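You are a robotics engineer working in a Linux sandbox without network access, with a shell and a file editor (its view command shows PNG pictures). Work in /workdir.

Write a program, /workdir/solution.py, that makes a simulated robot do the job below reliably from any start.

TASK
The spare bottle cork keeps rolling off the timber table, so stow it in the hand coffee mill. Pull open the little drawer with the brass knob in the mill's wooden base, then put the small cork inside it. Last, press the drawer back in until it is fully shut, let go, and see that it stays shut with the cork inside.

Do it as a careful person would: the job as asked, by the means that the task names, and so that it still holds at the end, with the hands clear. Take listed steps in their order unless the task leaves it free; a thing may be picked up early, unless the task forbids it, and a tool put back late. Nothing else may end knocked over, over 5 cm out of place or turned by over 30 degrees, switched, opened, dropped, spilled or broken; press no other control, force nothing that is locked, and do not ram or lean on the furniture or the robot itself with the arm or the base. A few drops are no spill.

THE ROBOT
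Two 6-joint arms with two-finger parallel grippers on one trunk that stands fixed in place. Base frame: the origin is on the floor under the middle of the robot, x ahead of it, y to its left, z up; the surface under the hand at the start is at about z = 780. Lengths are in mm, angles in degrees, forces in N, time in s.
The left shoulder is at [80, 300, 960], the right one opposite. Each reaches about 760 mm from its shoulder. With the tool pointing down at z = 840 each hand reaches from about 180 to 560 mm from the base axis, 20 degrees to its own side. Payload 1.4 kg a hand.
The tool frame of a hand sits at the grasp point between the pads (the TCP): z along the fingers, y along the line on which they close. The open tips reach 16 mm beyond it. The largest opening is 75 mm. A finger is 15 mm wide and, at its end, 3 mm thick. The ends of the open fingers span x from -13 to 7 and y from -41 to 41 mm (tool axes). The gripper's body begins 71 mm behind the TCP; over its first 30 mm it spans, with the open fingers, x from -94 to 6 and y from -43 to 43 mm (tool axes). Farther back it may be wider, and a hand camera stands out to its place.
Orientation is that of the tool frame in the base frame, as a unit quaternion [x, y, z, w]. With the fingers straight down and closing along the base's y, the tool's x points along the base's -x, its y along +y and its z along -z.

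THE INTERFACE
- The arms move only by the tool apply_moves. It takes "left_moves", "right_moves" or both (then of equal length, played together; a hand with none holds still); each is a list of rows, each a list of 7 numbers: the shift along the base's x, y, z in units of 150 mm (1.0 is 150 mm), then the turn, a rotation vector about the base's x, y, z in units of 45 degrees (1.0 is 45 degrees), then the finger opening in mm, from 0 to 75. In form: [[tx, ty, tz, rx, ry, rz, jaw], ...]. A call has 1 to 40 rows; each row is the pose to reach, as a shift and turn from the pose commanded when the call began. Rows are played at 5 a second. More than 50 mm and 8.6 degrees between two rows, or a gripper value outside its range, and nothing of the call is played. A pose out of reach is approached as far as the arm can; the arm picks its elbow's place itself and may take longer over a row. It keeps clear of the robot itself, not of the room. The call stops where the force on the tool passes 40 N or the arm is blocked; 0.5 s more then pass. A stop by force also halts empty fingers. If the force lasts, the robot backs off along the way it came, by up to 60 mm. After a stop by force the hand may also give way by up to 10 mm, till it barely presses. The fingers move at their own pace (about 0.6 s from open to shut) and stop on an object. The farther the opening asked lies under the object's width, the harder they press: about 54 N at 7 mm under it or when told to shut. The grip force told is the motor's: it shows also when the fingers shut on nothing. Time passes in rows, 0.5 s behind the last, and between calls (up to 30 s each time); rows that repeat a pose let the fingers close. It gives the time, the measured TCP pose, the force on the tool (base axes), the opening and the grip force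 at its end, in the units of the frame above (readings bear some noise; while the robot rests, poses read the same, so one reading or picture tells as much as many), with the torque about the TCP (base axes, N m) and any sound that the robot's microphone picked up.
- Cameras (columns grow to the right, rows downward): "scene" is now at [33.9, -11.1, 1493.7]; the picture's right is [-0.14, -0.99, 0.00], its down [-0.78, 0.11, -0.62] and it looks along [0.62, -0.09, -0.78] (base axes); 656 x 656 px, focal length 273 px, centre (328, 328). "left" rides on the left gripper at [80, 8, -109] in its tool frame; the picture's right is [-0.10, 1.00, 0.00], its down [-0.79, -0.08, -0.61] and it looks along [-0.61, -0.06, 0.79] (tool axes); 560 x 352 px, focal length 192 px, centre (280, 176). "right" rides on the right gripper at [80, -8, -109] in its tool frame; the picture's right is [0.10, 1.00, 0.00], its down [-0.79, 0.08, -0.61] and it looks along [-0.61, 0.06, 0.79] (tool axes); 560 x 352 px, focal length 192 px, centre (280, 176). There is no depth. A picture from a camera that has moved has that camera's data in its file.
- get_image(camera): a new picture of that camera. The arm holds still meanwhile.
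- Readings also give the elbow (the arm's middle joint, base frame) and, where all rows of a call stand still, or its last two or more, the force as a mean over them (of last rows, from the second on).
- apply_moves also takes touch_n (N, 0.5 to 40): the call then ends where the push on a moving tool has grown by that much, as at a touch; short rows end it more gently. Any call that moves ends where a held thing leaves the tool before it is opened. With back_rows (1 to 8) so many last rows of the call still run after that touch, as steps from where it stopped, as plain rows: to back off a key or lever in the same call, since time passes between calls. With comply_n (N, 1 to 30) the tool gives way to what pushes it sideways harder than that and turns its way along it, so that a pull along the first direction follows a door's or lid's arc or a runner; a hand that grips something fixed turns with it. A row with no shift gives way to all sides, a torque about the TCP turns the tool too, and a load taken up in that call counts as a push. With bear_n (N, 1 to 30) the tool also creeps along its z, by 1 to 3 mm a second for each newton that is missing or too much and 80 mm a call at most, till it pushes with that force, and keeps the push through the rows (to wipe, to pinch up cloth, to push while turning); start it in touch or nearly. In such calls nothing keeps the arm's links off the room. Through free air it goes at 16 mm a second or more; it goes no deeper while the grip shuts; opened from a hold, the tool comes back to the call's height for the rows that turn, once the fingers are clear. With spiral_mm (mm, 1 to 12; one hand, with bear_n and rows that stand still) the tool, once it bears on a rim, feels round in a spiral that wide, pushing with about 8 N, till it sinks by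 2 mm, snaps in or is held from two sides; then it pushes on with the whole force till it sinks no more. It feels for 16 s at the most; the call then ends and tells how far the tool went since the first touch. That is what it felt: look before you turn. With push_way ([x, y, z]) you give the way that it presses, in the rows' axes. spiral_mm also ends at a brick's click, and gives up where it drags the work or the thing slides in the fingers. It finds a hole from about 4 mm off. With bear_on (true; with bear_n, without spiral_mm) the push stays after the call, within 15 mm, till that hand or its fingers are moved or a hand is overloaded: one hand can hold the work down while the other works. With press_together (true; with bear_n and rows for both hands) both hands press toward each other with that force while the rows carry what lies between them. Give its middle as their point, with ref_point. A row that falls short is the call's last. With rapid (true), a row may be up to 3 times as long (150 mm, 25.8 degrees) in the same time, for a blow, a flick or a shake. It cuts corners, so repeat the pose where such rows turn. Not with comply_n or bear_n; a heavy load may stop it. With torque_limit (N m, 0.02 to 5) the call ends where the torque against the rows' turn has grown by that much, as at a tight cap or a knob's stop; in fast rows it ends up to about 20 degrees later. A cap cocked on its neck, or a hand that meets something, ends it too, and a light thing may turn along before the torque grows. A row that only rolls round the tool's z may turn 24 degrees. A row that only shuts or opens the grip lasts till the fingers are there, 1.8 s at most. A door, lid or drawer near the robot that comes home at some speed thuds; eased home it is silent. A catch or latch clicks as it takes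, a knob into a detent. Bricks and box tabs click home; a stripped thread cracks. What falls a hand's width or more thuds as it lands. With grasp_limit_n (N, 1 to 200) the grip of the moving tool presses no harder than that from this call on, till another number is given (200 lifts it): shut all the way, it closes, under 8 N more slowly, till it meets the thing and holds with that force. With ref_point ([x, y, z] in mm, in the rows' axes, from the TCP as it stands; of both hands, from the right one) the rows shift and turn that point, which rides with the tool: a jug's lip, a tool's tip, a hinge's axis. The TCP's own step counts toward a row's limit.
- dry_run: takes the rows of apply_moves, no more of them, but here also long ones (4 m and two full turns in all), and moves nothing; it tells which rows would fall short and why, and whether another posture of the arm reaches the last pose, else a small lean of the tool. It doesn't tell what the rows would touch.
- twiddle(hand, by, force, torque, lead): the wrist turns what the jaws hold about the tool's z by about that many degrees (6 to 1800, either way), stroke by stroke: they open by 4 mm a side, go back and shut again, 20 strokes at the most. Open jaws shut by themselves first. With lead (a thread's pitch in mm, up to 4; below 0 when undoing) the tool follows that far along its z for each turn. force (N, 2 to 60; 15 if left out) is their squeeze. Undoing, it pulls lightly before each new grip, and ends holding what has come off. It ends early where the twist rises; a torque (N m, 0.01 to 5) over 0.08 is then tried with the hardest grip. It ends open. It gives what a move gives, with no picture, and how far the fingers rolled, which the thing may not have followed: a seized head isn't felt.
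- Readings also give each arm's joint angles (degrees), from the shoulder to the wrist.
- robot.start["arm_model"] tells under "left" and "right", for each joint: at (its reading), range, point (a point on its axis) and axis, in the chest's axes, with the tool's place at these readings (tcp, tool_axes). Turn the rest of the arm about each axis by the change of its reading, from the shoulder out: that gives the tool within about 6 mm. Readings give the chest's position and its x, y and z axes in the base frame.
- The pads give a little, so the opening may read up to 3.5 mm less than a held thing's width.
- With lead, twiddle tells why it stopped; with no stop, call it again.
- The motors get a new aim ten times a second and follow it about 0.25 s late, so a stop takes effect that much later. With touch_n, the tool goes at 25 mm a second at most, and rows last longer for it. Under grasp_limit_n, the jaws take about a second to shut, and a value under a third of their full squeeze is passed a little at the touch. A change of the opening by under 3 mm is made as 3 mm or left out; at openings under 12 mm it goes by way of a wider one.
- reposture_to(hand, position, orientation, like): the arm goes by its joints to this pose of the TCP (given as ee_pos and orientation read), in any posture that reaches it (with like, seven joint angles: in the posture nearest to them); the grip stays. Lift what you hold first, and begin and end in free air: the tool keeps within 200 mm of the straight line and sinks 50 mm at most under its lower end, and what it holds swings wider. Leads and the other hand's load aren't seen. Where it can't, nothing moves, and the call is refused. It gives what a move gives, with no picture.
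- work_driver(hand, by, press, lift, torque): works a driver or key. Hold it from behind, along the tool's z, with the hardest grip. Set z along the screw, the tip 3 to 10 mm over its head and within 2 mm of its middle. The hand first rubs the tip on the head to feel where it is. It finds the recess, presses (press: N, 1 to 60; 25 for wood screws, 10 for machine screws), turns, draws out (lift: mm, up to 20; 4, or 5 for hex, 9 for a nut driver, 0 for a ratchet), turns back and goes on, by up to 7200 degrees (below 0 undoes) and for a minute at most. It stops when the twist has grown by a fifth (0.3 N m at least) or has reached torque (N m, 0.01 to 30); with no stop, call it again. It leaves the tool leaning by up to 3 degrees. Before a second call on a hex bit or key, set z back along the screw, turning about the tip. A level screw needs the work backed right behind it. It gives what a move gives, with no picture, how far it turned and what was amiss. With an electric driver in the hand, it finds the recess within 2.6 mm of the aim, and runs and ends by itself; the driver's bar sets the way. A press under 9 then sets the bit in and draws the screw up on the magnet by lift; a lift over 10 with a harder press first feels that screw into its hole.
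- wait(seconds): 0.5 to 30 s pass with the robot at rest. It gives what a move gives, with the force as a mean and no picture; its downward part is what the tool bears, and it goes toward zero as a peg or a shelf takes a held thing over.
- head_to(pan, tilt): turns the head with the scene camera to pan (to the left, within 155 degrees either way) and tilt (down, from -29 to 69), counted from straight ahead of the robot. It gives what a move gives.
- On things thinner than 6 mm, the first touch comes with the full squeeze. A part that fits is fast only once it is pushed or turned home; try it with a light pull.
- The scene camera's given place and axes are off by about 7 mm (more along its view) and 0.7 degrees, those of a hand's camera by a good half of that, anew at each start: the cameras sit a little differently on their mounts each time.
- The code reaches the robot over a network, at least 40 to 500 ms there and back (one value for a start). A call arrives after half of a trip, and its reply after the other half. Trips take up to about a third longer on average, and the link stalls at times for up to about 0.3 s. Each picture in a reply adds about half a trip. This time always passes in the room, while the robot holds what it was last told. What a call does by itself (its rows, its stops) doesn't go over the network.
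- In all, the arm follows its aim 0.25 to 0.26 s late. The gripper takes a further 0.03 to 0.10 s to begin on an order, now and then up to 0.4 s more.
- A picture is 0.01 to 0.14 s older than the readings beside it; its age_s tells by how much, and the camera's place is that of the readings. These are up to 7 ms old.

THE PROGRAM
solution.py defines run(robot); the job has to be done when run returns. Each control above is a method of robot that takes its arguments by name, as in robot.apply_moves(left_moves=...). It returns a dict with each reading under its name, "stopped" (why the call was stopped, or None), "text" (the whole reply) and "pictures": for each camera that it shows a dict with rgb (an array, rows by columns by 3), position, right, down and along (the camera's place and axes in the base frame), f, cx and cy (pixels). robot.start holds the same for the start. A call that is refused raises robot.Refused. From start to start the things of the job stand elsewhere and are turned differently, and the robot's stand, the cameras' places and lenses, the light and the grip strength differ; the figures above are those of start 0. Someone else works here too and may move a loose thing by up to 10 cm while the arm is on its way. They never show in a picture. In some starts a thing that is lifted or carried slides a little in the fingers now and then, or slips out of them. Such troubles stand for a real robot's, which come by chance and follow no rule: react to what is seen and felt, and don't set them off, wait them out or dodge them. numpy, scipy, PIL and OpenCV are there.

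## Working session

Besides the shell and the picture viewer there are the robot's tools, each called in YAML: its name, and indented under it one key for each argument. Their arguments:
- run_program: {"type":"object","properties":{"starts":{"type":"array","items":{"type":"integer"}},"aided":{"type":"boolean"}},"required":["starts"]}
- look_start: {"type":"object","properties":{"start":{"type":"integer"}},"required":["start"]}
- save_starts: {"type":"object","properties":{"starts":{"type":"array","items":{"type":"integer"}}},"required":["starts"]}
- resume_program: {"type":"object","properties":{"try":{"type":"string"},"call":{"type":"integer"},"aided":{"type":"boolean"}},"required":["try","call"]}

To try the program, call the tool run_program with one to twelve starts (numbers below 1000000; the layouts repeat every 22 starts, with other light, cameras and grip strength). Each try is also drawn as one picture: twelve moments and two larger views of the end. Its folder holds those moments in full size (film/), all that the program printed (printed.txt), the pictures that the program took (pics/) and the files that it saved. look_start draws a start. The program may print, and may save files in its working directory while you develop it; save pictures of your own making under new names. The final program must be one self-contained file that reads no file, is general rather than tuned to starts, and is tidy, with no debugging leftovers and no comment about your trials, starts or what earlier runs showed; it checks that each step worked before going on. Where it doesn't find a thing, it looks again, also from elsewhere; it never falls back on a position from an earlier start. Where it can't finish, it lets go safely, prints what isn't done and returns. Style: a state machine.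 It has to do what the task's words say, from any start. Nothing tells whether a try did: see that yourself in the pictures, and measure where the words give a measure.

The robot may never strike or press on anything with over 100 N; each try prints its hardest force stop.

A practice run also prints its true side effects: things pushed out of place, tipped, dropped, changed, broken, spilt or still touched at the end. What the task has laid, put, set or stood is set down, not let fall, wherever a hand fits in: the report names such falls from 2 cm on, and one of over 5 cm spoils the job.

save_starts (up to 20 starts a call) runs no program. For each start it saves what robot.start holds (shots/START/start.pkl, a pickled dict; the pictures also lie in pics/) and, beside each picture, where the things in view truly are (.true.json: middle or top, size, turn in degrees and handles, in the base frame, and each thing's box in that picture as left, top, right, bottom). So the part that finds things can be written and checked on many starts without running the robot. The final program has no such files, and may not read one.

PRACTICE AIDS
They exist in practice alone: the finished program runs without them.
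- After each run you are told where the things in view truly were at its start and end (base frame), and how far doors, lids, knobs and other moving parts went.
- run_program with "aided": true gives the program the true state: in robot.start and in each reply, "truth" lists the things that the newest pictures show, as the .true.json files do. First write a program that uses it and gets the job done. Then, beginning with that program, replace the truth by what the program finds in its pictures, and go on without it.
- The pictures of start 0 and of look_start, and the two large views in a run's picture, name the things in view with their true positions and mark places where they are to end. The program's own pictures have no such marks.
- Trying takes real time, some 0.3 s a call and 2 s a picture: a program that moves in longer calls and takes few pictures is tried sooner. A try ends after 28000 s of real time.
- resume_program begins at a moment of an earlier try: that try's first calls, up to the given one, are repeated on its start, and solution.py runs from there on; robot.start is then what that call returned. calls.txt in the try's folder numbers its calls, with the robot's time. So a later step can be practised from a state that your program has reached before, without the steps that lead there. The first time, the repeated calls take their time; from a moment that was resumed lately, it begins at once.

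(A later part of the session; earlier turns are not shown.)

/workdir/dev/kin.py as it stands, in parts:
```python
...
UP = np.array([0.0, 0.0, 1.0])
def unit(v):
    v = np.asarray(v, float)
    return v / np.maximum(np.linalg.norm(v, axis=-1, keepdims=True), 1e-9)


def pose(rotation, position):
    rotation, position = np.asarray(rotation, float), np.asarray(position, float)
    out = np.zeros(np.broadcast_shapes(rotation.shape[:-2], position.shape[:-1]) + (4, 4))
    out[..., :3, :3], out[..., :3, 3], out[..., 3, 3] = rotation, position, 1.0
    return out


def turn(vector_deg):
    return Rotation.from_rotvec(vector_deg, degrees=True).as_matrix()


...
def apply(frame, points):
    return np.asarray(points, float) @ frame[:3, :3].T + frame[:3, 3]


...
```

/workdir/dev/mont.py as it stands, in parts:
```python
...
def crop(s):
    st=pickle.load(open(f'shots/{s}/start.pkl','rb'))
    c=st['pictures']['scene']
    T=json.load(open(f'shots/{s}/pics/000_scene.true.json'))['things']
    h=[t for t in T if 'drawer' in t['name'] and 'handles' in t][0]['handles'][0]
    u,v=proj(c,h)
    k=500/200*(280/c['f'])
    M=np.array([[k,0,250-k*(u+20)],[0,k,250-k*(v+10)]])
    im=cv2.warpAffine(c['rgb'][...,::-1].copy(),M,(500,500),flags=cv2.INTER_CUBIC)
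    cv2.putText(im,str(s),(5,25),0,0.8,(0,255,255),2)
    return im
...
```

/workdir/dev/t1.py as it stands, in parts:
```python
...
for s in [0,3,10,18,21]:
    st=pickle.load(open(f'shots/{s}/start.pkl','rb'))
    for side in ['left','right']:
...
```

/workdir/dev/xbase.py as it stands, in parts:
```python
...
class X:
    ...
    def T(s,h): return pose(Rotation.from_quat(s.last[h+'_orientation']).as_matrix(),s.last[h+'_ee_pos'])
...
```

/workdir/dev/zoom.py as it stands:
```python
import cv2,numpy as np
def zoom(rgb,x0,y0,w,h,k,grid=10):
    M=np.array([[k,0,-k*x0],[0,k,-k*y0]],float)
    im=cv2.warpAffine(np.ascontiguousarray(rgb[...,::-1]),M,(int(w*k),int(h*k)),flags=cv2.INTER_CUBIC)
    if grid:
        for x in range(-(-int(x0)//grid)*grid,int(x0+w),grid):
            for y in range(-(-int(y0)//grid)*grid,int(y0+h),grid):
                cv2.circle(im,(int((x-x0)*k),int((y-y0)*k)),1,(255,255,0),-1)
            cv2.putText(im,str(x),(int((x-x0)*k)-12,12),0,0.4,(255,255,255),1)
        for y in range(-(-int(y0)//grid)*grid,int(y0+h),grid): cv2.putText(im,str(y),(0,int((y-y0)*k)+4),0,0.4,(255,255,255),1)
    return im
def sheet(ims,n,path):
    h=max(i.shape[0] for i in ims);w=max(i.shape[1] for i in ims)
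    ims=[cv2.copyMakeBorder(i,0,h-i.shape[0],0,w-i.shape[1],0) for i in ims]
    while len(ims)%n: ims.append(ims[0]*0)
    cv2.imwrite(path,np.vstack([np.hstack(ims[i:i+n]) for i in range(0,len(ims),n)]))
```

View /workdir/dev/m1.png

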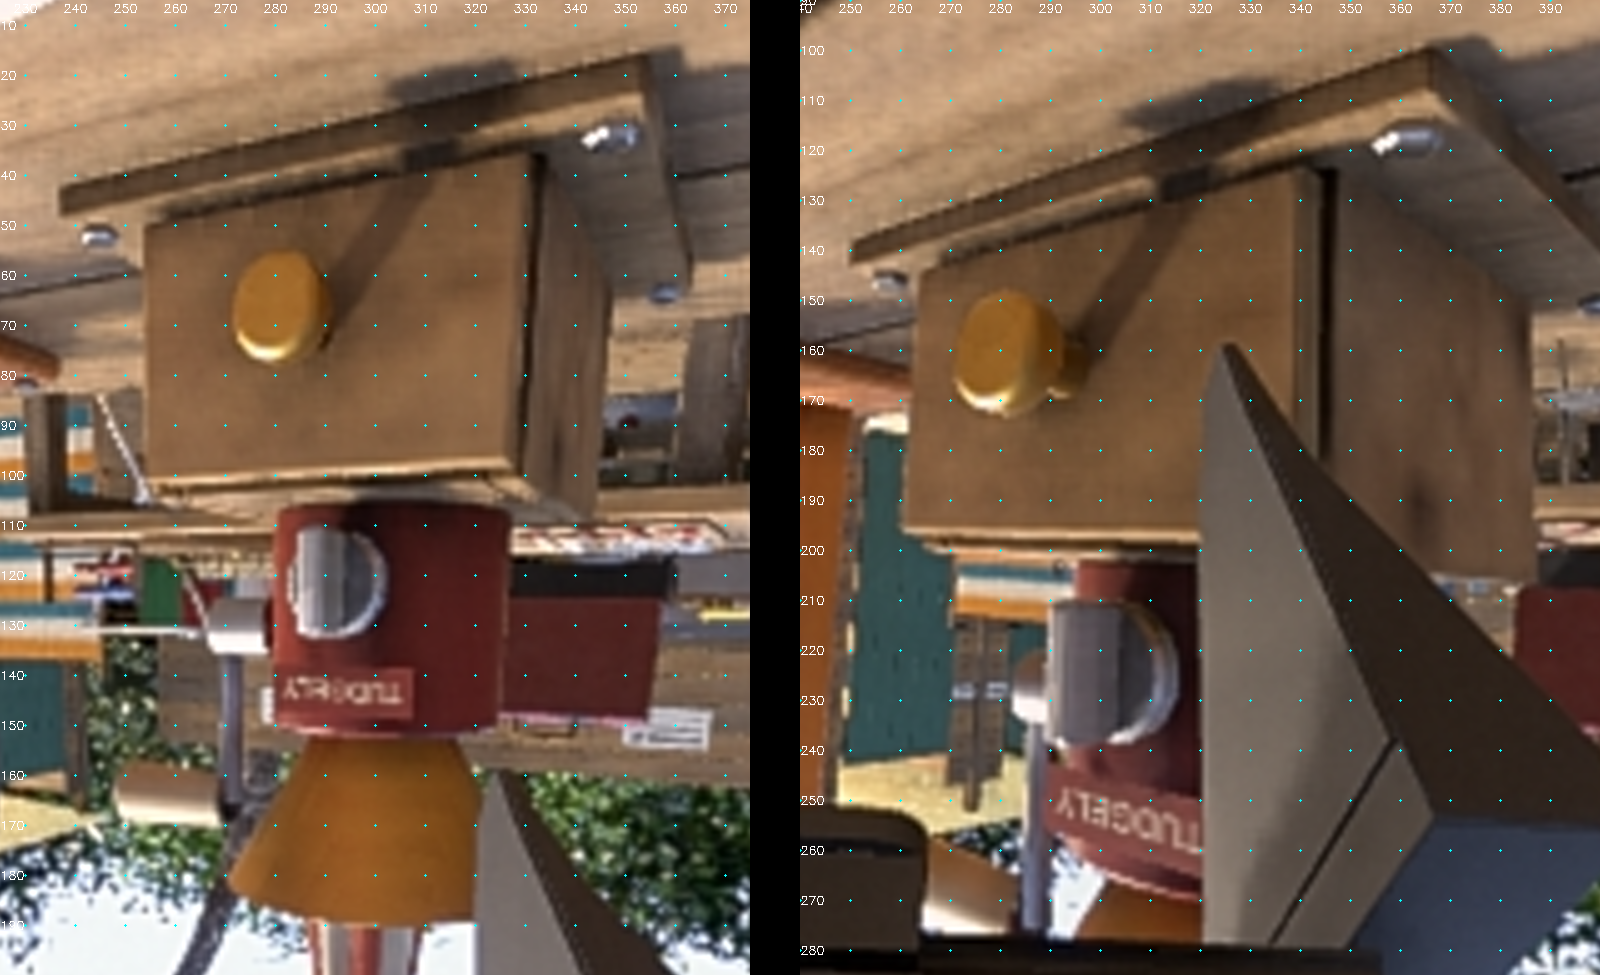

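```bash
cd /workdir && cat > dev/geo.py <<'E'


class Block:
    """A box along the axes of its model."""

    def __init__(self, low, high):
        self.middle, self.half = np.add(high, low) / 2.0, np.subtract(high, low) / 2.0

    def distance(self, points):
        over = np.abs(points - self.middle) - self.half
        return np.linalg.norm(np.maximum(over, 0), axis=-1) + np.minimum(over.max(-1), 0)

    def outline(self, eye, spacing):
        for axis in range(3):
            count = max(int(2 * self.half[axis] / spacing), 1)
            along = np.outer((np.arange(count) + 0.5) / count * 2 - 1, np.eye(3)[axis])
            for corner in ([1, 1], [1, -1], [-1, 1], [-1, -1]):
                signs = np.insert(corner, axis, 0)
                if (signs * (eye - self.middle) > self.half).any():
                    yield self.middle + (signs + along) * self.half, np.tile(np.eye(3)[axis], (count, 1))


class Cone:
    """A cylinder or blunt cone between two points."""

    def __init__(self, foot, head, foot_radius, head_radius=None):
        self.foot, self.axis = np.array(foot, float), unit(np.subtract(head, foot))
        self.length = np.linalg.norm(np.subtract(head, foot))
        self.radii = (foot_radius, foot_radius if head_radius is None else head_radius)
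        self.flare = (self.radii[1] - self.radii[0]) / self.length

    def distance(self, points):
        height = (points - self.foot) @ self.axis
        spoke = np.linalg.norm(points - self.foot - height[..., None] * self.axis, axis=-1)
        side = spoke - self.radii[0] - self.flare * np.clip(height, 0, self.length)
        side = side / np.hypot(1, self.flare)
        end = np.maximum(-height, height - self.length)
        return np.hypot(np.maximum(side, 0), np.maximum(end, 0)) + np.minimum(np.maximum(side, end), 0)

    def outline(self, eye, spacing):
        height = (eye - self.foot) @ self.axis
        spoke = eye - self.foot - height * self.axis
        near, beside = unit(spoke), np.cross(self.axis, unit(spoke))
        horizon = (self.radii[0] + self.flare * height) / max(np.linalg.norm(spoke), 1e-6)
        for radius, level, faced in zip(self.radii, (0, self.length), (height < 0, height > self.length)):
            angle = np.linspace(0, 2 * np.pi, max(int(2 * np.pi * radius / spacing), 20), endpoint=False)
            angle = angle[faced | (np.cos(angle) > horizon), None]
            yield (self.foot + level * self.axis + radius * (np.cos(angle) * near + np.sin(angle) * beside),
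                   np.cos(angle) * beside - np.sin(angle) * near)
        count = max(int(self.length / spacing), 1)
        level = (np.arange(count)[:, None] + 0.5) / count * self.length
        for sign in (1, -1) if abs(horizon) < 1 else ():
            out = horizon * near + sign * np.sqrt(1 - horizon ** 2) * beside
            yield (self.foot + level * self.axis + (self.radii[0] + self.flare * level) * out,
                   np.tile(unit(self.axis + self.flare * out), (count, 1)))


class Thing:
    """Solids that stand together at one pose."""

    def __init__(self, solids, frame=np.eye(4)):
        self.solids, self.frame = solids, frame

    def distance(self, points):
        local = apply(np.linalg.inv(self.frame), points)
        return np.min([solid.distance(local) for solid in self.solids], axis=0)

    def hides(self, points, eye):
        """Whether the thing stands between each point and the eye."""
        way, left = unit(eye - points), np.linalg.norm(eye - points, axis=-1)
        gone, hidden = np.full(len(points), 1.0), np.zeros(len(points), bool)
        for _ in range(24):
            free = self.distance(points + np.minimum(gone, left)[:, None] * way)
            hidden |= free < -0.3
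            gone += np.maximum(free, 1.0 + 0.15 * gone)
        return hidden

    def outline(self, eye, spacing):
        """Points and tangents of the edges and contours that show from the eye."""
        local = apply(np.linalg.inv(self.frame), eye)
        points, tangents = map(np.vstack, zip(*(part for s in self.solids for part in s.outline(local, spacing))))
        points, tangents = apply(self.frame, points), tangents @ self.frame[:3, :3].T
        shown = ~self.hides(points, eye)
        return points[shown], tangents[shown]
E
cat > dev/vis0.py <<'E'


def sample(image, pixels):
    """Bilinear lookup at pixels of shape (..., 2); zero outside the image."""
    flat = np.asarray(pixels, np.float32).reshape(-1, 2)
    grid = np.resize(flat, (len(flat) // 1024 + 1, 1024, 2))
    values = cv2.remap(image, grid, None, cv2.INTER_LINEAR).reshape(-1, *image.shape[2:])
    return values[:len(flat)].reshape(np.shape(pixels)[:-1] + image.shape[2:])


class Picture:
    """One camera picture with its lens, its pose and its colour gradients."""

    def __init__(self, data):
        self.rgb, self.f = data["rgb"], data["f"]
        self.centre = np.array([data["cx"], data["cy"]]) - 0.5
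        axes = np.stack([data["right"], data["down"], data["along"]], axis=1)
        self.frame = pose(Rotation.from_matrix(axes).as_matrix(), data["position"])
        self.free = np.ones(self.rgb.shape[:2], np.float32)
        red, green, blue = cv2.split(np.log(cv2.GaussianBlur(self.rgb.astype(np.float32), (0, 0), 0.6) + 20))
        tints = [cv2.GaussianBlur(tint, (0, 0), 0.6) for tint in (red - green, green - blue)]
        self.tones = cv2.merge([(red + green + blue) / 3, *tints])
        self.slopes = [cv2.Scharr(self.tones, -1, dx, 1 - dx) / 32 for dx in (1, 0)]
        xx, yy, xy = ((self.slopes[a] * self.slopes[b]).sum(-1) for a, b in ((0, 0), (1, 1), (0, 1)))
        self.grain = cv2.merge([xx - yy, 2 * xy]) / (xx + yy + 0.035 ** 2)[..., None]

    @property
    def eye(self):
        return self.frame[:3, 3]

    def project(self, points):
        local = (points - self.eye) @ self.frame[:3, :3]
        return self.centre + self.f * local[..., :2] / np.maximum(local[..., 2:], 1.0)

    def rays(self, pixels):
        flat = (np.asarray(pixels, float) - self.centre) / self.f
        return unit(np.concatenate([flat, np.ones_like(flat[..., :1])], axis=-1) @ self.frame[:3, :3].T)

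    def at_height(self, pixels, z):
        rays = self.rays(pixels)
        return self.eye + rays * (z - self.eye[2]) / np.minimum(rays[..., 2:], -1e-3)

    def trace(self, points, tangents):
        """Pixels and picture normals of outline points."""
        pixels = self.project(points)
        return pixels, unit(self.project(points + 0.5 * tangents) - pixels)[..., ::-1] * [1, -1]

    def agreement(self, points, tangents, blur=0.0):
        """How well the picture's edges follow outlines of shape (..., n, 3), from -1 to 1."""
        pixels, normals = self.trace(points, tangents)
        grain = self.grain * self.free[..., None]
        grain = sample(cv2.GaussianBlur(grain, (0, 0), blur) if blur else grain, pixels)
        nx, ny = normals[..., 0], normals[..., 1]
        votes = grain[..., 0] * (nx * nx - ny * ny) + grain[..., 1] * 2 * nx * ny
        return votes.sum(-1) / np.maximum(sample(self.free, pixels).sum(-1), 0.5 * votes.shape[-1])

    def edge_offsets(self, pixels, normals, reach):
        """Distance along each normal to the likeliest edge, and the trust in it."""
        steps = np.arange(-reach - 1, reach + 1.01, 0.5)
        probes = pixels[:, None] + steps[:, None] * normals[:, None]
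        across = sum(sample(self.slopes[i], probes) * normals[:, None, i, None] for i in (0, 1))
        along = sum(sample(self.slopes[i], probes) * normals[:, None, 1 - i, None] * (2 * i - 1) for i in (0, 1))
        strength = np.linalg.norm(across, axis=-1) - 0.7 * np.linalg.norm(along, axis=-1)
        strength = cv2.GaussianBlur(np.maximum(strength, 0), (5, 1), 0.8)
        before, here, after = strength[:, :-2], strength[:, 1:-1], strength[:, 2:]
        trust = np.where((here > before) & (here >= after), here ** 2 / (here ** 2 + 0.03 ** 2), 0)
        best = np.argmax(trust * np.exp(-0.5 * (steps[1:-1] / (0.7 * reach)) ** 2), axis=1)
        pick = np.arange(len(best)), best
        vertex = 0.25 * (after - before)[pick] / np.maximum((2 * here - before - after)[pick], 1e-6)
        return steps[best + 1] + np.clip(vertex, -0.5, 0.5), trust[pick] * (sample(self.free, pixels) > 0.99)


def moved(step, pivot):
    """The rigid motions (..., 6): a shift in mm, and a turn in degrees about the pivot."""
    step = np.asarray(step, float)
    rotation = turn(step[..., 3:])
    return pose(rotation, step[..., :3] + pivot - rotation @ pivot)


def settle(picture, points, tangents, pivot, step, spread, reaches=(4, 3, 2, 2, 1.5, 1.5)):
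    """Refines a motion of an outline onto the picture's edges; spread is the prior of each of its six parts."""
    step, spread = np.array(step, float), np.asarray(spread, float)
    for reach in reaches:
        motions = moved(step + np.vstack([np.zeros(6), 0.01 * np.eye(6)]), pivot)
        pixels, normals = picture.trace(apply(motions[0], points), tangents @ motions[0, :3, :3].T)
        offsets, trust = picture.edge_offsets(pixels, normals, reach)
        slope = np.stack([((picture.project(apply(m, points)) - pixels) * normals).sum(1) / 0.01
                          for m in motions[1:]], axis=1)
        change = np.zeros(6)
        for _ in range(4):
            weight = trust / (1 + ((offsets - slope @ change) / (0.35 * reach)) ** 2) ** 2
            change = np.linalg.solve(slope.T * weight @ slope + np.diag(spread ** -2.0),
                                     slope.T @ (weight * offsets) - step / spread ** 2)
        step += change
    motion = moved(step, pivot)
    return step, picture.agreement(apply(motion, points), tangents @ motion[:3, :3].T)


def search(picture, points, tangents, pivot, steps, blur):
    """The agreement of an outline under each of many motions."""
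    scores = []
    for motions in np.array_split(moved(steps, pivot), len(steps) * len(points) // 400000 + 1):
        rotations = motions[:, :3, :3].transpose(0, 2, 1)
        scores.append(picture.agreement(points @ rotations + motions[:, None, :3, 3], tangents @ rotations, blur))
    return np.concatenate(scores)


def grid(*axes):
    return np.stack(np.meshgrid(*axes, indexing="ij"), axis=-1).reshape(-1, len(axes)).astype(float)


def peaks(places, scores, apart, count):
    """Indices of the best scores whose places lie apart from each other."""
    scores, found = np.array(scores, float), []
    while len(found) < count and np.isfinite(scores).any():
        found.append(int(np.argmax(scores)))
        scores[np.linalg.norm(places - places[found[-1]], axis=1) < apart] = -np.inf
    return found
E
cat > dev/ba.py <<'E'
import pickle,sys,json,time
sys.path.insert(0,'dev')
for f in ('kin','geo','vis0'): exec(open(f'dev/{f}.py').read())
from zoom import *
np.set_printoptions(precision=2,suppress=True,linewidth=170)
P=dict(pf=68,pb=68,pw=76,ph=8,bf=55,bb=55,bw=55,bh=86,f0=57,f1=65,fw=53,fl=10,fh=85,k0=85,k1=97,kr=12,kz=48,sr=6,br=42,bt=172,h0=26,h1=60,ht=240,s1=51,srr=18,sz=116)
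def solids(p):
    return [Block([-p['pb'],-p['pw'],0],[p['pf'],p['pw'],p['ph']]),Block([-p['bb'],-p['bw'],p['ph']],[p['bf'],p['bw'],p['bh']]),
      Block([p['f0'],-p['fw'],p['fl']],[p['f1'],p['fw'],p['fh']]),Cone([p['k0'],0,p['kz']],[p['k1'],0,p['kz']],p['kr']),Cone([p['f1'],0,p['kz']],[p['k0'],0,p['kz']],p['sr']),
      Cone([0,0,p['bh']],[0,0,p['bt']],p['br']),Cone([0,0,p['bt']],[0,0,p['ht']],p['h0'],p['h1']),Cone([43,0,p['sz']],[p['s1'],0,p['sz']],p['srr']),Block([51,-4,98],[69,4,134])]
def millframe(things):
    t=[t for t in things if 'drawer' in t['name'] and 'handles' in t][0]
    a=np.array(t['axis']); h=np.array(t['handles'][0])-a*(91+t['now']); h[2]=780
    return pose(np.stack([a,np.cross(UP,a),UP],1),h)
def draw(pic,pts,k=4,size=130,c=None):
    uv=pic.project(pts); c=(uv.min(0)+uv.max(0))/2 if c is None else c; x0,y0=c-size/2
    im=zoom(pic.rgb,x0,y0,size,size,k,0)
    for u,v in uv: cv2.circle(im,(int((u-x0)*k+.5),int((v-y0)*k+.5)),1,(0,255,0),-1)
    return im
def fit(pic,th):
    pts,tan=th.outline(pic.eye,5)
    st=grid(np.arange(-8,8.1,1),np.arange(-8,8.1,1),[-4,-2,0,2,4])@pic.frame[:3,:3].T
    st=np.hstack([st*0,st])
    sc=search(pic,pts[::2],tan[::2],pic.eye,st,1.5)
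    r=[settle(pic,pts,tan,pic.eye,st[i],[6,6,6,4,4,4]) for i in peaks(st,sc,2.5,6)]
    return max(r,key=lambda a:a[1]),[round(a[1],2) for a in r]
if __name__=='__main__':
    L=pickle.load(open('runs/005_start0/log.pkl','rb'))
    M=millframe(L[0]['truth']); ims=[]
    for i in (1,2,3,4,5,7,8,15,18):
        pic=Picture(L[i]['pic']); th=Thing(solids(P),M); t=time.time()
        (s,sc),al=fit(pic,th); print(i,s,al,time.time()-t)
        pic.frame=np.linalg.inv(moved(s,pic.eye))@pic.frame
        ims.append(draw(pic,th.outline(pic.eye,5)[0],2.5,200)[::-1,::-1])
    sheet(ims,3,'dev/m1.png')
E
python3 dev/ba.py
```

```text
1 [ 6.12 -0.09  0.66  4.11 -4.    0.85] [np.float64(0.42), np.float64(0.4), np.float64(0.31), np.float64(0.26), np.float64(0.25), np.float64(0.21)] 0.166487455368042
2 [ 1.31  3.88 -3.9   3.32 -4.64 -1.04] [np.float64(0.35), np.float64(0.35), np.float64(0.26), np.float64(0.24), np.float64(0.21), np.float64(0.19)] 0.14380836486816406
3 [ 4.91  5.09  3.68  3.77 -2.57 -0.3 ] [np.float64(0.39), np.float64(0.29), np.float64(0.22), np.float64(0.18), np.float64(0.23), np.float64(0.18)] 0.14628982543945312
4 [-1.39 -5.56  2.85  3.86 -4.44  0.29] [np.float64(0.48), np.float64(0.37), np.float64(0.42), np.float64(0.31), np.float64(0.23), np.float64(0.24)] 0.13494348526000977
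5 [-1.28  2.66  4.11  5.87 -0.47 -1.2 ] [np.float64(0.35), np.float64(0.36), np.float64(0.24), np.float64(0.22), np.float64(0.25), np.float64(0.26)] 0.12534260749816895
7 [ 1.78 -4.96  5.95  8.17 -2.91  3.59] [np.float64(0.33), np.float64(0.24), np.float64(0.15), np.float64(0.19), np.float64(0.16), np.float64(0.22)] 0.1336519718170166
8 [-4.87  1.99  6.07  4.86 -4.18  0.3 ] [np.float64(0.38), np.float64(0.33), np.float64(0.3), np.float64(0.27), np.float64(0.28), np.float64(0.26)] 0.14050531387329102
15 [-4.07  0.08 -3.35 -0.68  0.18 -1.98] [np.float64(0.34), np.float64(0.27), np.float64(0.29), np.float64(0.25), np.float64(0.23), np.float64(0.19)] 0.15831780433654785
18 [-2.33  4.26  6.22 -3.14  0.65 -1.79] [np.float64(0.39), np.float64(0.38), np.float64(0.32), np.float64(0.33), np.float64(0.31), np.float64(0.24)] 0.14886951446533203
```

View /workdir/dev/m1.png

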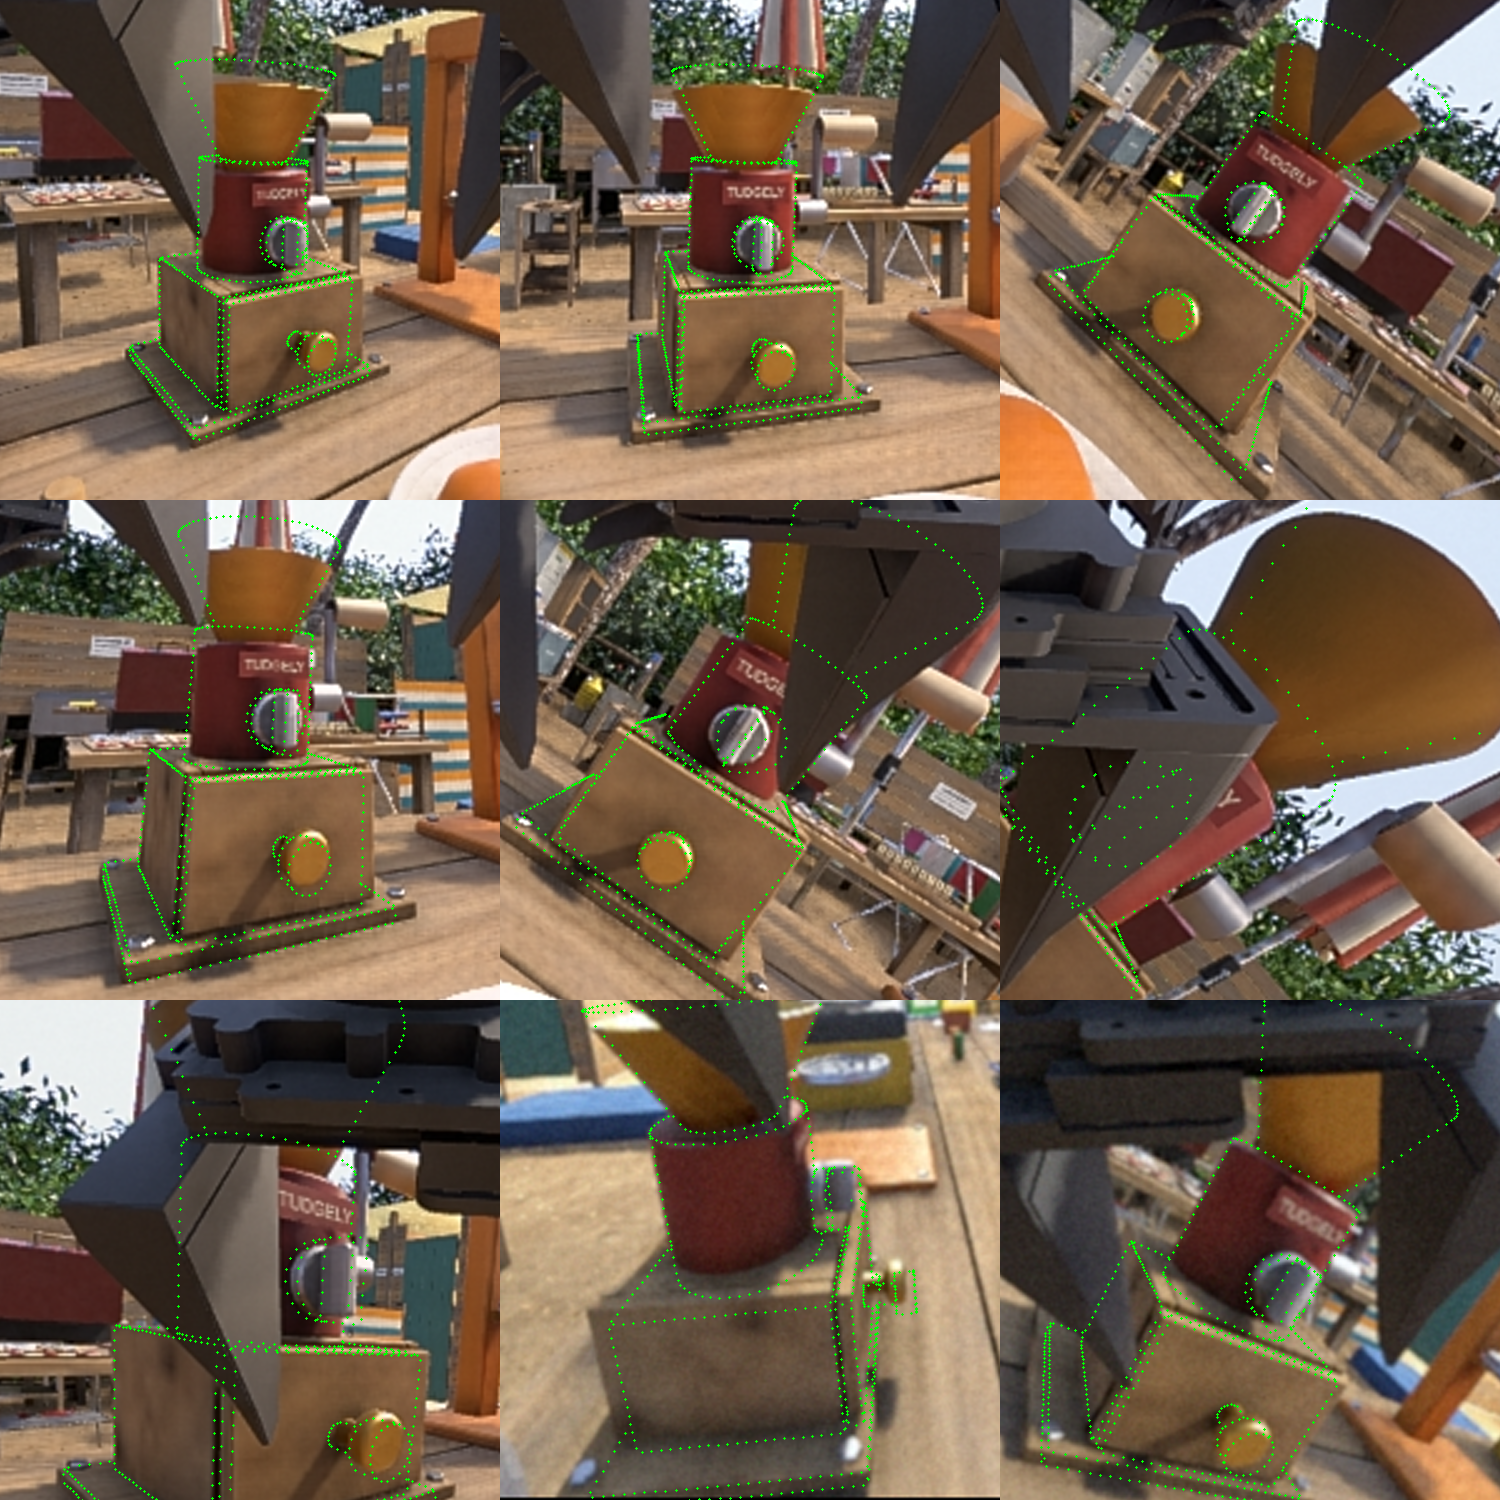

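```bash
cd /workdir && cat > dev/ba2.py <<'E'
import sys;sys.path.insert(0,'dev')
from ba import *
import os
P.update(pf=76,pb=76,pw=82,bf=60,bb=60,bw=60,f0=61,f1=69,fw=58,bt=168,ht=225,br=40,h0=30,h1=62,bh=88,fh=86)
L=pickle.load(open('runs/005_start0/log.pkl','rb'))
M=millframe(L[0]['truth'])
poly=np.array([[324,155],[410,255],[365,305],[355,352],[150,352],[150,305],[112,257],[140,215],[224,148],[219,247],[268,250],[268,276],[317,276]])
V=[]
for i in (1,2,3,4,5,6,7,8,15,16,17,18):
    pic=Picture(L[i]['pic']); pl=poly if L[i]['cam']=='right' else np.c_[560-poly[:,0],poly[:,1]]
    m=np.zeros(pic.free.shape,np.uint8);cv2.fillPoly(m,[pl.astype(np.int32)],1);pic.free=1-cv2.dilate(m,np.ones((7,7) if L[i]['cam']=='right' else (25,25))).astype(np.float32)
    (s,sc),al=fit(pic,Thing(solids(P),M)); V.append([pic,M,s,np.array([10,10,10,5,5,5.])]); print(i,s,sc)
for s in sorted(int(x) for x in os.listdir('shots')):
    if s%22 in(2,16,19,10): continue
    pic=Picture(pickle.load(open(f'shots/{s}/start.pkl','rb'))['pictures']['scene']); M=millframe(json.load(open(f'shots/{s}/pics/000_scene.true.json'))['things'])
    pts,tan=Thing(solids(P),M).outline(pic.eye,5)
    st=grid(np.arange(-2.5,2.6,.2),np.arange(-2.5,2.6,.2),[0])@pic.frame[:3,:3].T; st=np.hstack([st*0,st])
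    s0=st[np.argmax(search(pic,pts,tan,pic.eye,st,0.7))]
    sp=np.array([5,5,5,.6,.6,.6]); s0,sc=settle(pic,pts,tan,pic.eye,s0,sp,(2,1.5,1.5)); V.append([pic,M,s0,sp]); print(s,s0,round(sc,2),end='; ')
    if len(V)>36: break
keys=list(P)
def allpts(p,eye,M):
    loc=apply(np.linalg.inv(M),eye)
    a,b=map(np.vstack,zip(*(q for s in solids(p) for q in s.outline(loc,4.1234))))
    return apply(M,a),b@M[:3,:3].T
for it,reach in enumerate([4,4,3,3,2,2,2,1.5,1.5,1.5,1.5,1.5]):
    n=len(keys)+6*len(V); H=np.zeros((n,n)); g=np.zeros(n); tot=[]
    H[:len(keys),:len(keys)]+=np.eye(len(keys))*0.3
    for vi,(pic,M,s,sp) in enumerate(V):
        if it in(3,6) and vi<12: s=V[vi][2]=fit(pic,Thing(solids(P),M))[0][0]
        rr=reach if vi<12 else min(reach,2)
        F=moved(s,pic.eye)@M
        pts,tan=allpts(P,pic.eye,F); ok=~Thing(solids(P),F).hides(pts,pic.eye)
        px,nr=pic.trace(pts[ok],tan[ok]); off,tr=pic.edge_offsets(px,nr,rr); tot.append(pic.agreement(pts[ok],tan[ok]))
        J=np.zeros((ok.sum(),n))
        for j,k in enumerate(keys):
            q=allpts({**P,k:P[k]+1e-4},pic.eye,F)[0]
            if len(q)==len(pts): J[:,j]=((pic.project(q[ok])-px)*nr).sum(1)/1e-4
        o=len(keys)+6*vi
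        for j in range(6):
            D=moved(s+np.eye(6)[j]*1e-3,pic.eye)@np.linalg.inv(moved(s,pic.eye))
            J[:,o+j]=((pic.project(apply(D,pts[ok]))-px)*nr).sum(1)/1e-3
        w=tr/(1+(off/(.4*rr))**2)**2*(np.abs(J).max(1)<50)
        H+=J.T*w@J; g+=J.T@(w*off); H[o:o+6,o:o+6]+=np.diag(sp**-2); g[o:o+6]-=s/sp**2
    for k,v in (('kz',48),('sz',116)):
        j=keys.index(k);H[j,j]+=100;g[j]+=100*(v-P[k])
    d=np.linalg.solve(H,g)
    for j,k in enumerate(keys): P[k]+=d[j]
    for vi in range(len(V)): V[vi][2]=V[vi][2]+d[len(keys)+6*vi:][:6]
    if it%4==3: print('\n',np.mean(tot[:12]).round(3),np.mean(tot[12:]).round(3),{k:round(float(v),1) for k,v in P.items()})
ims=[]
for vi,(pic,M,s,sp) in enumerate(V[:14]):
    print(s,round(tot[vi],2))
    if vi in(0,3,6,7,8,12):
        F=moved(s,pic.eye)@M; ims.append(draw(pic,Thing(solids(P),F).outline(pic.eye,6)[0],*((2.5,200) if vi<12 else (4.5,111)),c=pic.project(apply(F,[30,0,90])))[::-1,::-1])
sheet(ims,3,'dev/m1.png')
E
python3 dev/ba2.py
```

```text
1 [ 2.94  7.98  0.68  3.31 -5.03 -0.42] 0.5944055366531973
2 [ 6.95  5.22  2.12  2.29 -4.51 -0.19] 0.5731259870496159
3 [ 5.85  8.16  1.07  4.44 -5.01  0.08] 0.5301900150478563
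4 [-1.31  3.68  0.67  4.27 -4.88 -0.55] 0.566747598297956
5 [-3.9   4.51  6.54  4.87 -5.01 -0.38] 0.5740535184944395
6 [ 9.15  1.81  3.69  7.45 -2.06  4.47] 0.4136729977689955
7 [-1.41  2.14  4.85  8.84 -3.7   1.86] 0.42659646148402913
8 [ 5.38 -1.68  2.17  8.14 -2.51  2.78] 0.4694635618783838
15 [-1.05 -0.44 -1.78  0.87 -0.61 -2.13] 0.4487690921605904
16 [ 5.2  -0.01 -1.88  0.46  1.89 -0.62] 0.47600694268169896
17 [ 3.06  2.57  5.69 -1.84  1.2  -0.6 ] 0.5559811449003289
18 [-3.55 -7.53 -5.48  1.97  1.23 -1.09] 0.5879946915302168
0 [ 0.51  1.6  -0.99  0.17  0.45 -0.03] 0.44; 3 [-1.35  1.52  0.44  0.27  0.58 -0.11] 0.41; 4 [ 2.94 -1.04  0.86  0.07 -0.26 -0.59] 0.45; 5 [-0.76  0.41  4.32  0.57 -0.43 -0.3 ] 0.49; 6 [-0.15  0.38  3.95 -0.5  -0.51  0.05] 0.48; 7 [-0.13  0.37 -0.49  0.27  0.32 -0.24] 0.43; 8 [-1.03  0.58 -1.54  0.42  0.31 -0.01] 0.46; 9 [ 3.91  0.86  1.79 -0.29 -0.3  -0.22] 0.43; 11 [-0.27 -0.87 -3.87 -0.14  0.51 -0.06] 0.44; 12 [ 5.02 -0.63 -0.82  0.62 -0.58 -0.6 ] 0.49; 13 [ 2.39  0.11  2.48  0.12 -0.53 -0.39] 0.39; 14 [-0.42 -3.4  -1.51 -0.28  0.7  -0.95] 0.43; 15 [ 0.82 -1.62  1.84  0.23  0.01 -0.47] 0.43; 17 [-0.25 -1.63  0.81 -0.14  0.13 -0.55] 0.46; 18 [ 1.67 -3.88 -0.39 -0.35  0.15 -0.52] 0.39; 20 [ 1.07  1.26 -0.67  0.57  0.14 -0.07] 0.46; 21 [ 1.11 -0.1  -0.05  0.33 -0.26 -0.48] 0.41; 22 [ 2.36  0.68 -0.34 -0.06 -0.02 -0.19] 0.4; 25 [ 1.29 -3.81 -3.61 -0.29  0.58 -0.89] 0.46; 26 [ 1.55  0.4  -1.85  0.42  0.18 -0.38] 0.47; 27 [ 0.42 -2.16  0.9  -0.01  0.2  -0.54] 0.45; 28 [ 1.1   1.15 -0.72  0.54 -0.03 -0.08] 0.41; 29 [ 0.4  -1.87 -0.43 -0.09  0.15 -0.32] 0.44; 30 [ 4.17  0.81  1.49  0.22 -0.74 -0.3 ] 0.45; 31 [ 2.91 -2.13 -4.12 -0.03  0.04 -0.59] 0.35; 
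 0.566 0.514 {'pf': 76.1, 'pb': 73.1, 'pw': 82.6, 'ph': 7.7, 'bf': 59.3, 'bb': 59.6, 'bw': 59.5, 'bh': 88.5, 'f0': 62.7, 'f1': 69.8, 'fw': 57.3, 'fl': 9.2, 'fh': 85.6, 'k0': 86.2, 'k1': 95.9, 'kr': 11.7, 'kz': 48.0, 'sr': 6.3, 'br': 40.3, 'bt': 165.4, 'h0': 26.5, 'h1': 57.7, 'ht': 223.6, 's1': 50.4, 'srr': 16.6, 'sz': 115.9}

 0.571 0.533 {'pf': 75.8, 'pb': 73.1, 'pw': 83.4, 'ph': 7.8, 'bf': 59.1, 'bb': 59.4, 'bw': 59.7, 'bh': 88.9, 'f0': 63.3, 'f1': 69.8, 'fw': 57.2, 'fl': 9.5, 'fh': 86.0, 'k0': 86.4, 'k1': 95.5, 'kr': 11.7, 'kz': 48.0, 'sr': 6.8, 'br': 40.3, 'bt': 165.1, 'h0': 26.0, 'h1': 56.7, 'ht': 223.2, 's1': 49.9, 'srr': 16.3, 'sz': 116.0}

 0.578 0.534 {'pf': 75.7, 'pb': 73.2, 'pw': 84.1, 'ph': 7.9, 'bf': 59.0, 'bb': 59.4, 'bw': 59.7, 'bh': 89.1, 'f0': 63.4, 'f1': 69.8, 'fw': 57.3, 'fl': 9.6, 'fh': 86.3, 'k0': 86.5, 'k1': 95.3, 'kr': 11.8, 'kz': 48.0, 'sr': 7.1, 'br': 40.3, 'bt': 165.1, 'h0': 26.0, 'h1': 56.5, 'ht': 223.3, 's1': 49.6, 'srr': 16.3, 'sz': 116.0}
[ 1.78  3.9   4.4   3.19 -4.64 -0.11] 0.63
[-0.97  2.42  0.81  2.58 -5.28 -1.13] 0.61
[ 8.2   8.15 14.99  2.17 -5.04  0.63] 0.65
[-2.89  6.2   4.91  3.28 -5.04 -0.88] 0.67
[-7.68  8.53  9.76  3.86 -5.13 -1.05] 0.67
[ 6.7   4.19  7.47  6.36 -2.56  3.86] 0.43
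[-0.65  2.74  7.58  8.06 -3.49  2.11] 0.45
[ 5.31  1.26  4.71  6.91 -3.05  2.1 ] 0.5
[-2.89  1.87 -2.15  0.38 -0.72 -2.17] 0.54
[-1.36 -2.96  2.8   0.53  1.36 -1.03] 0.54
[-5.12 -2.7  -4.64  0.73  0.41 -1.78] 0.62
[-4.15 -3.93 -4.31  1.08  0.7  -1.52] 0.64
[-2.   -0.24 -2.2   0.39  0.32 -0.09] 0.54
[-2.29  1.13 -0.01  0.24  0.51 -0.02] 0.52
```

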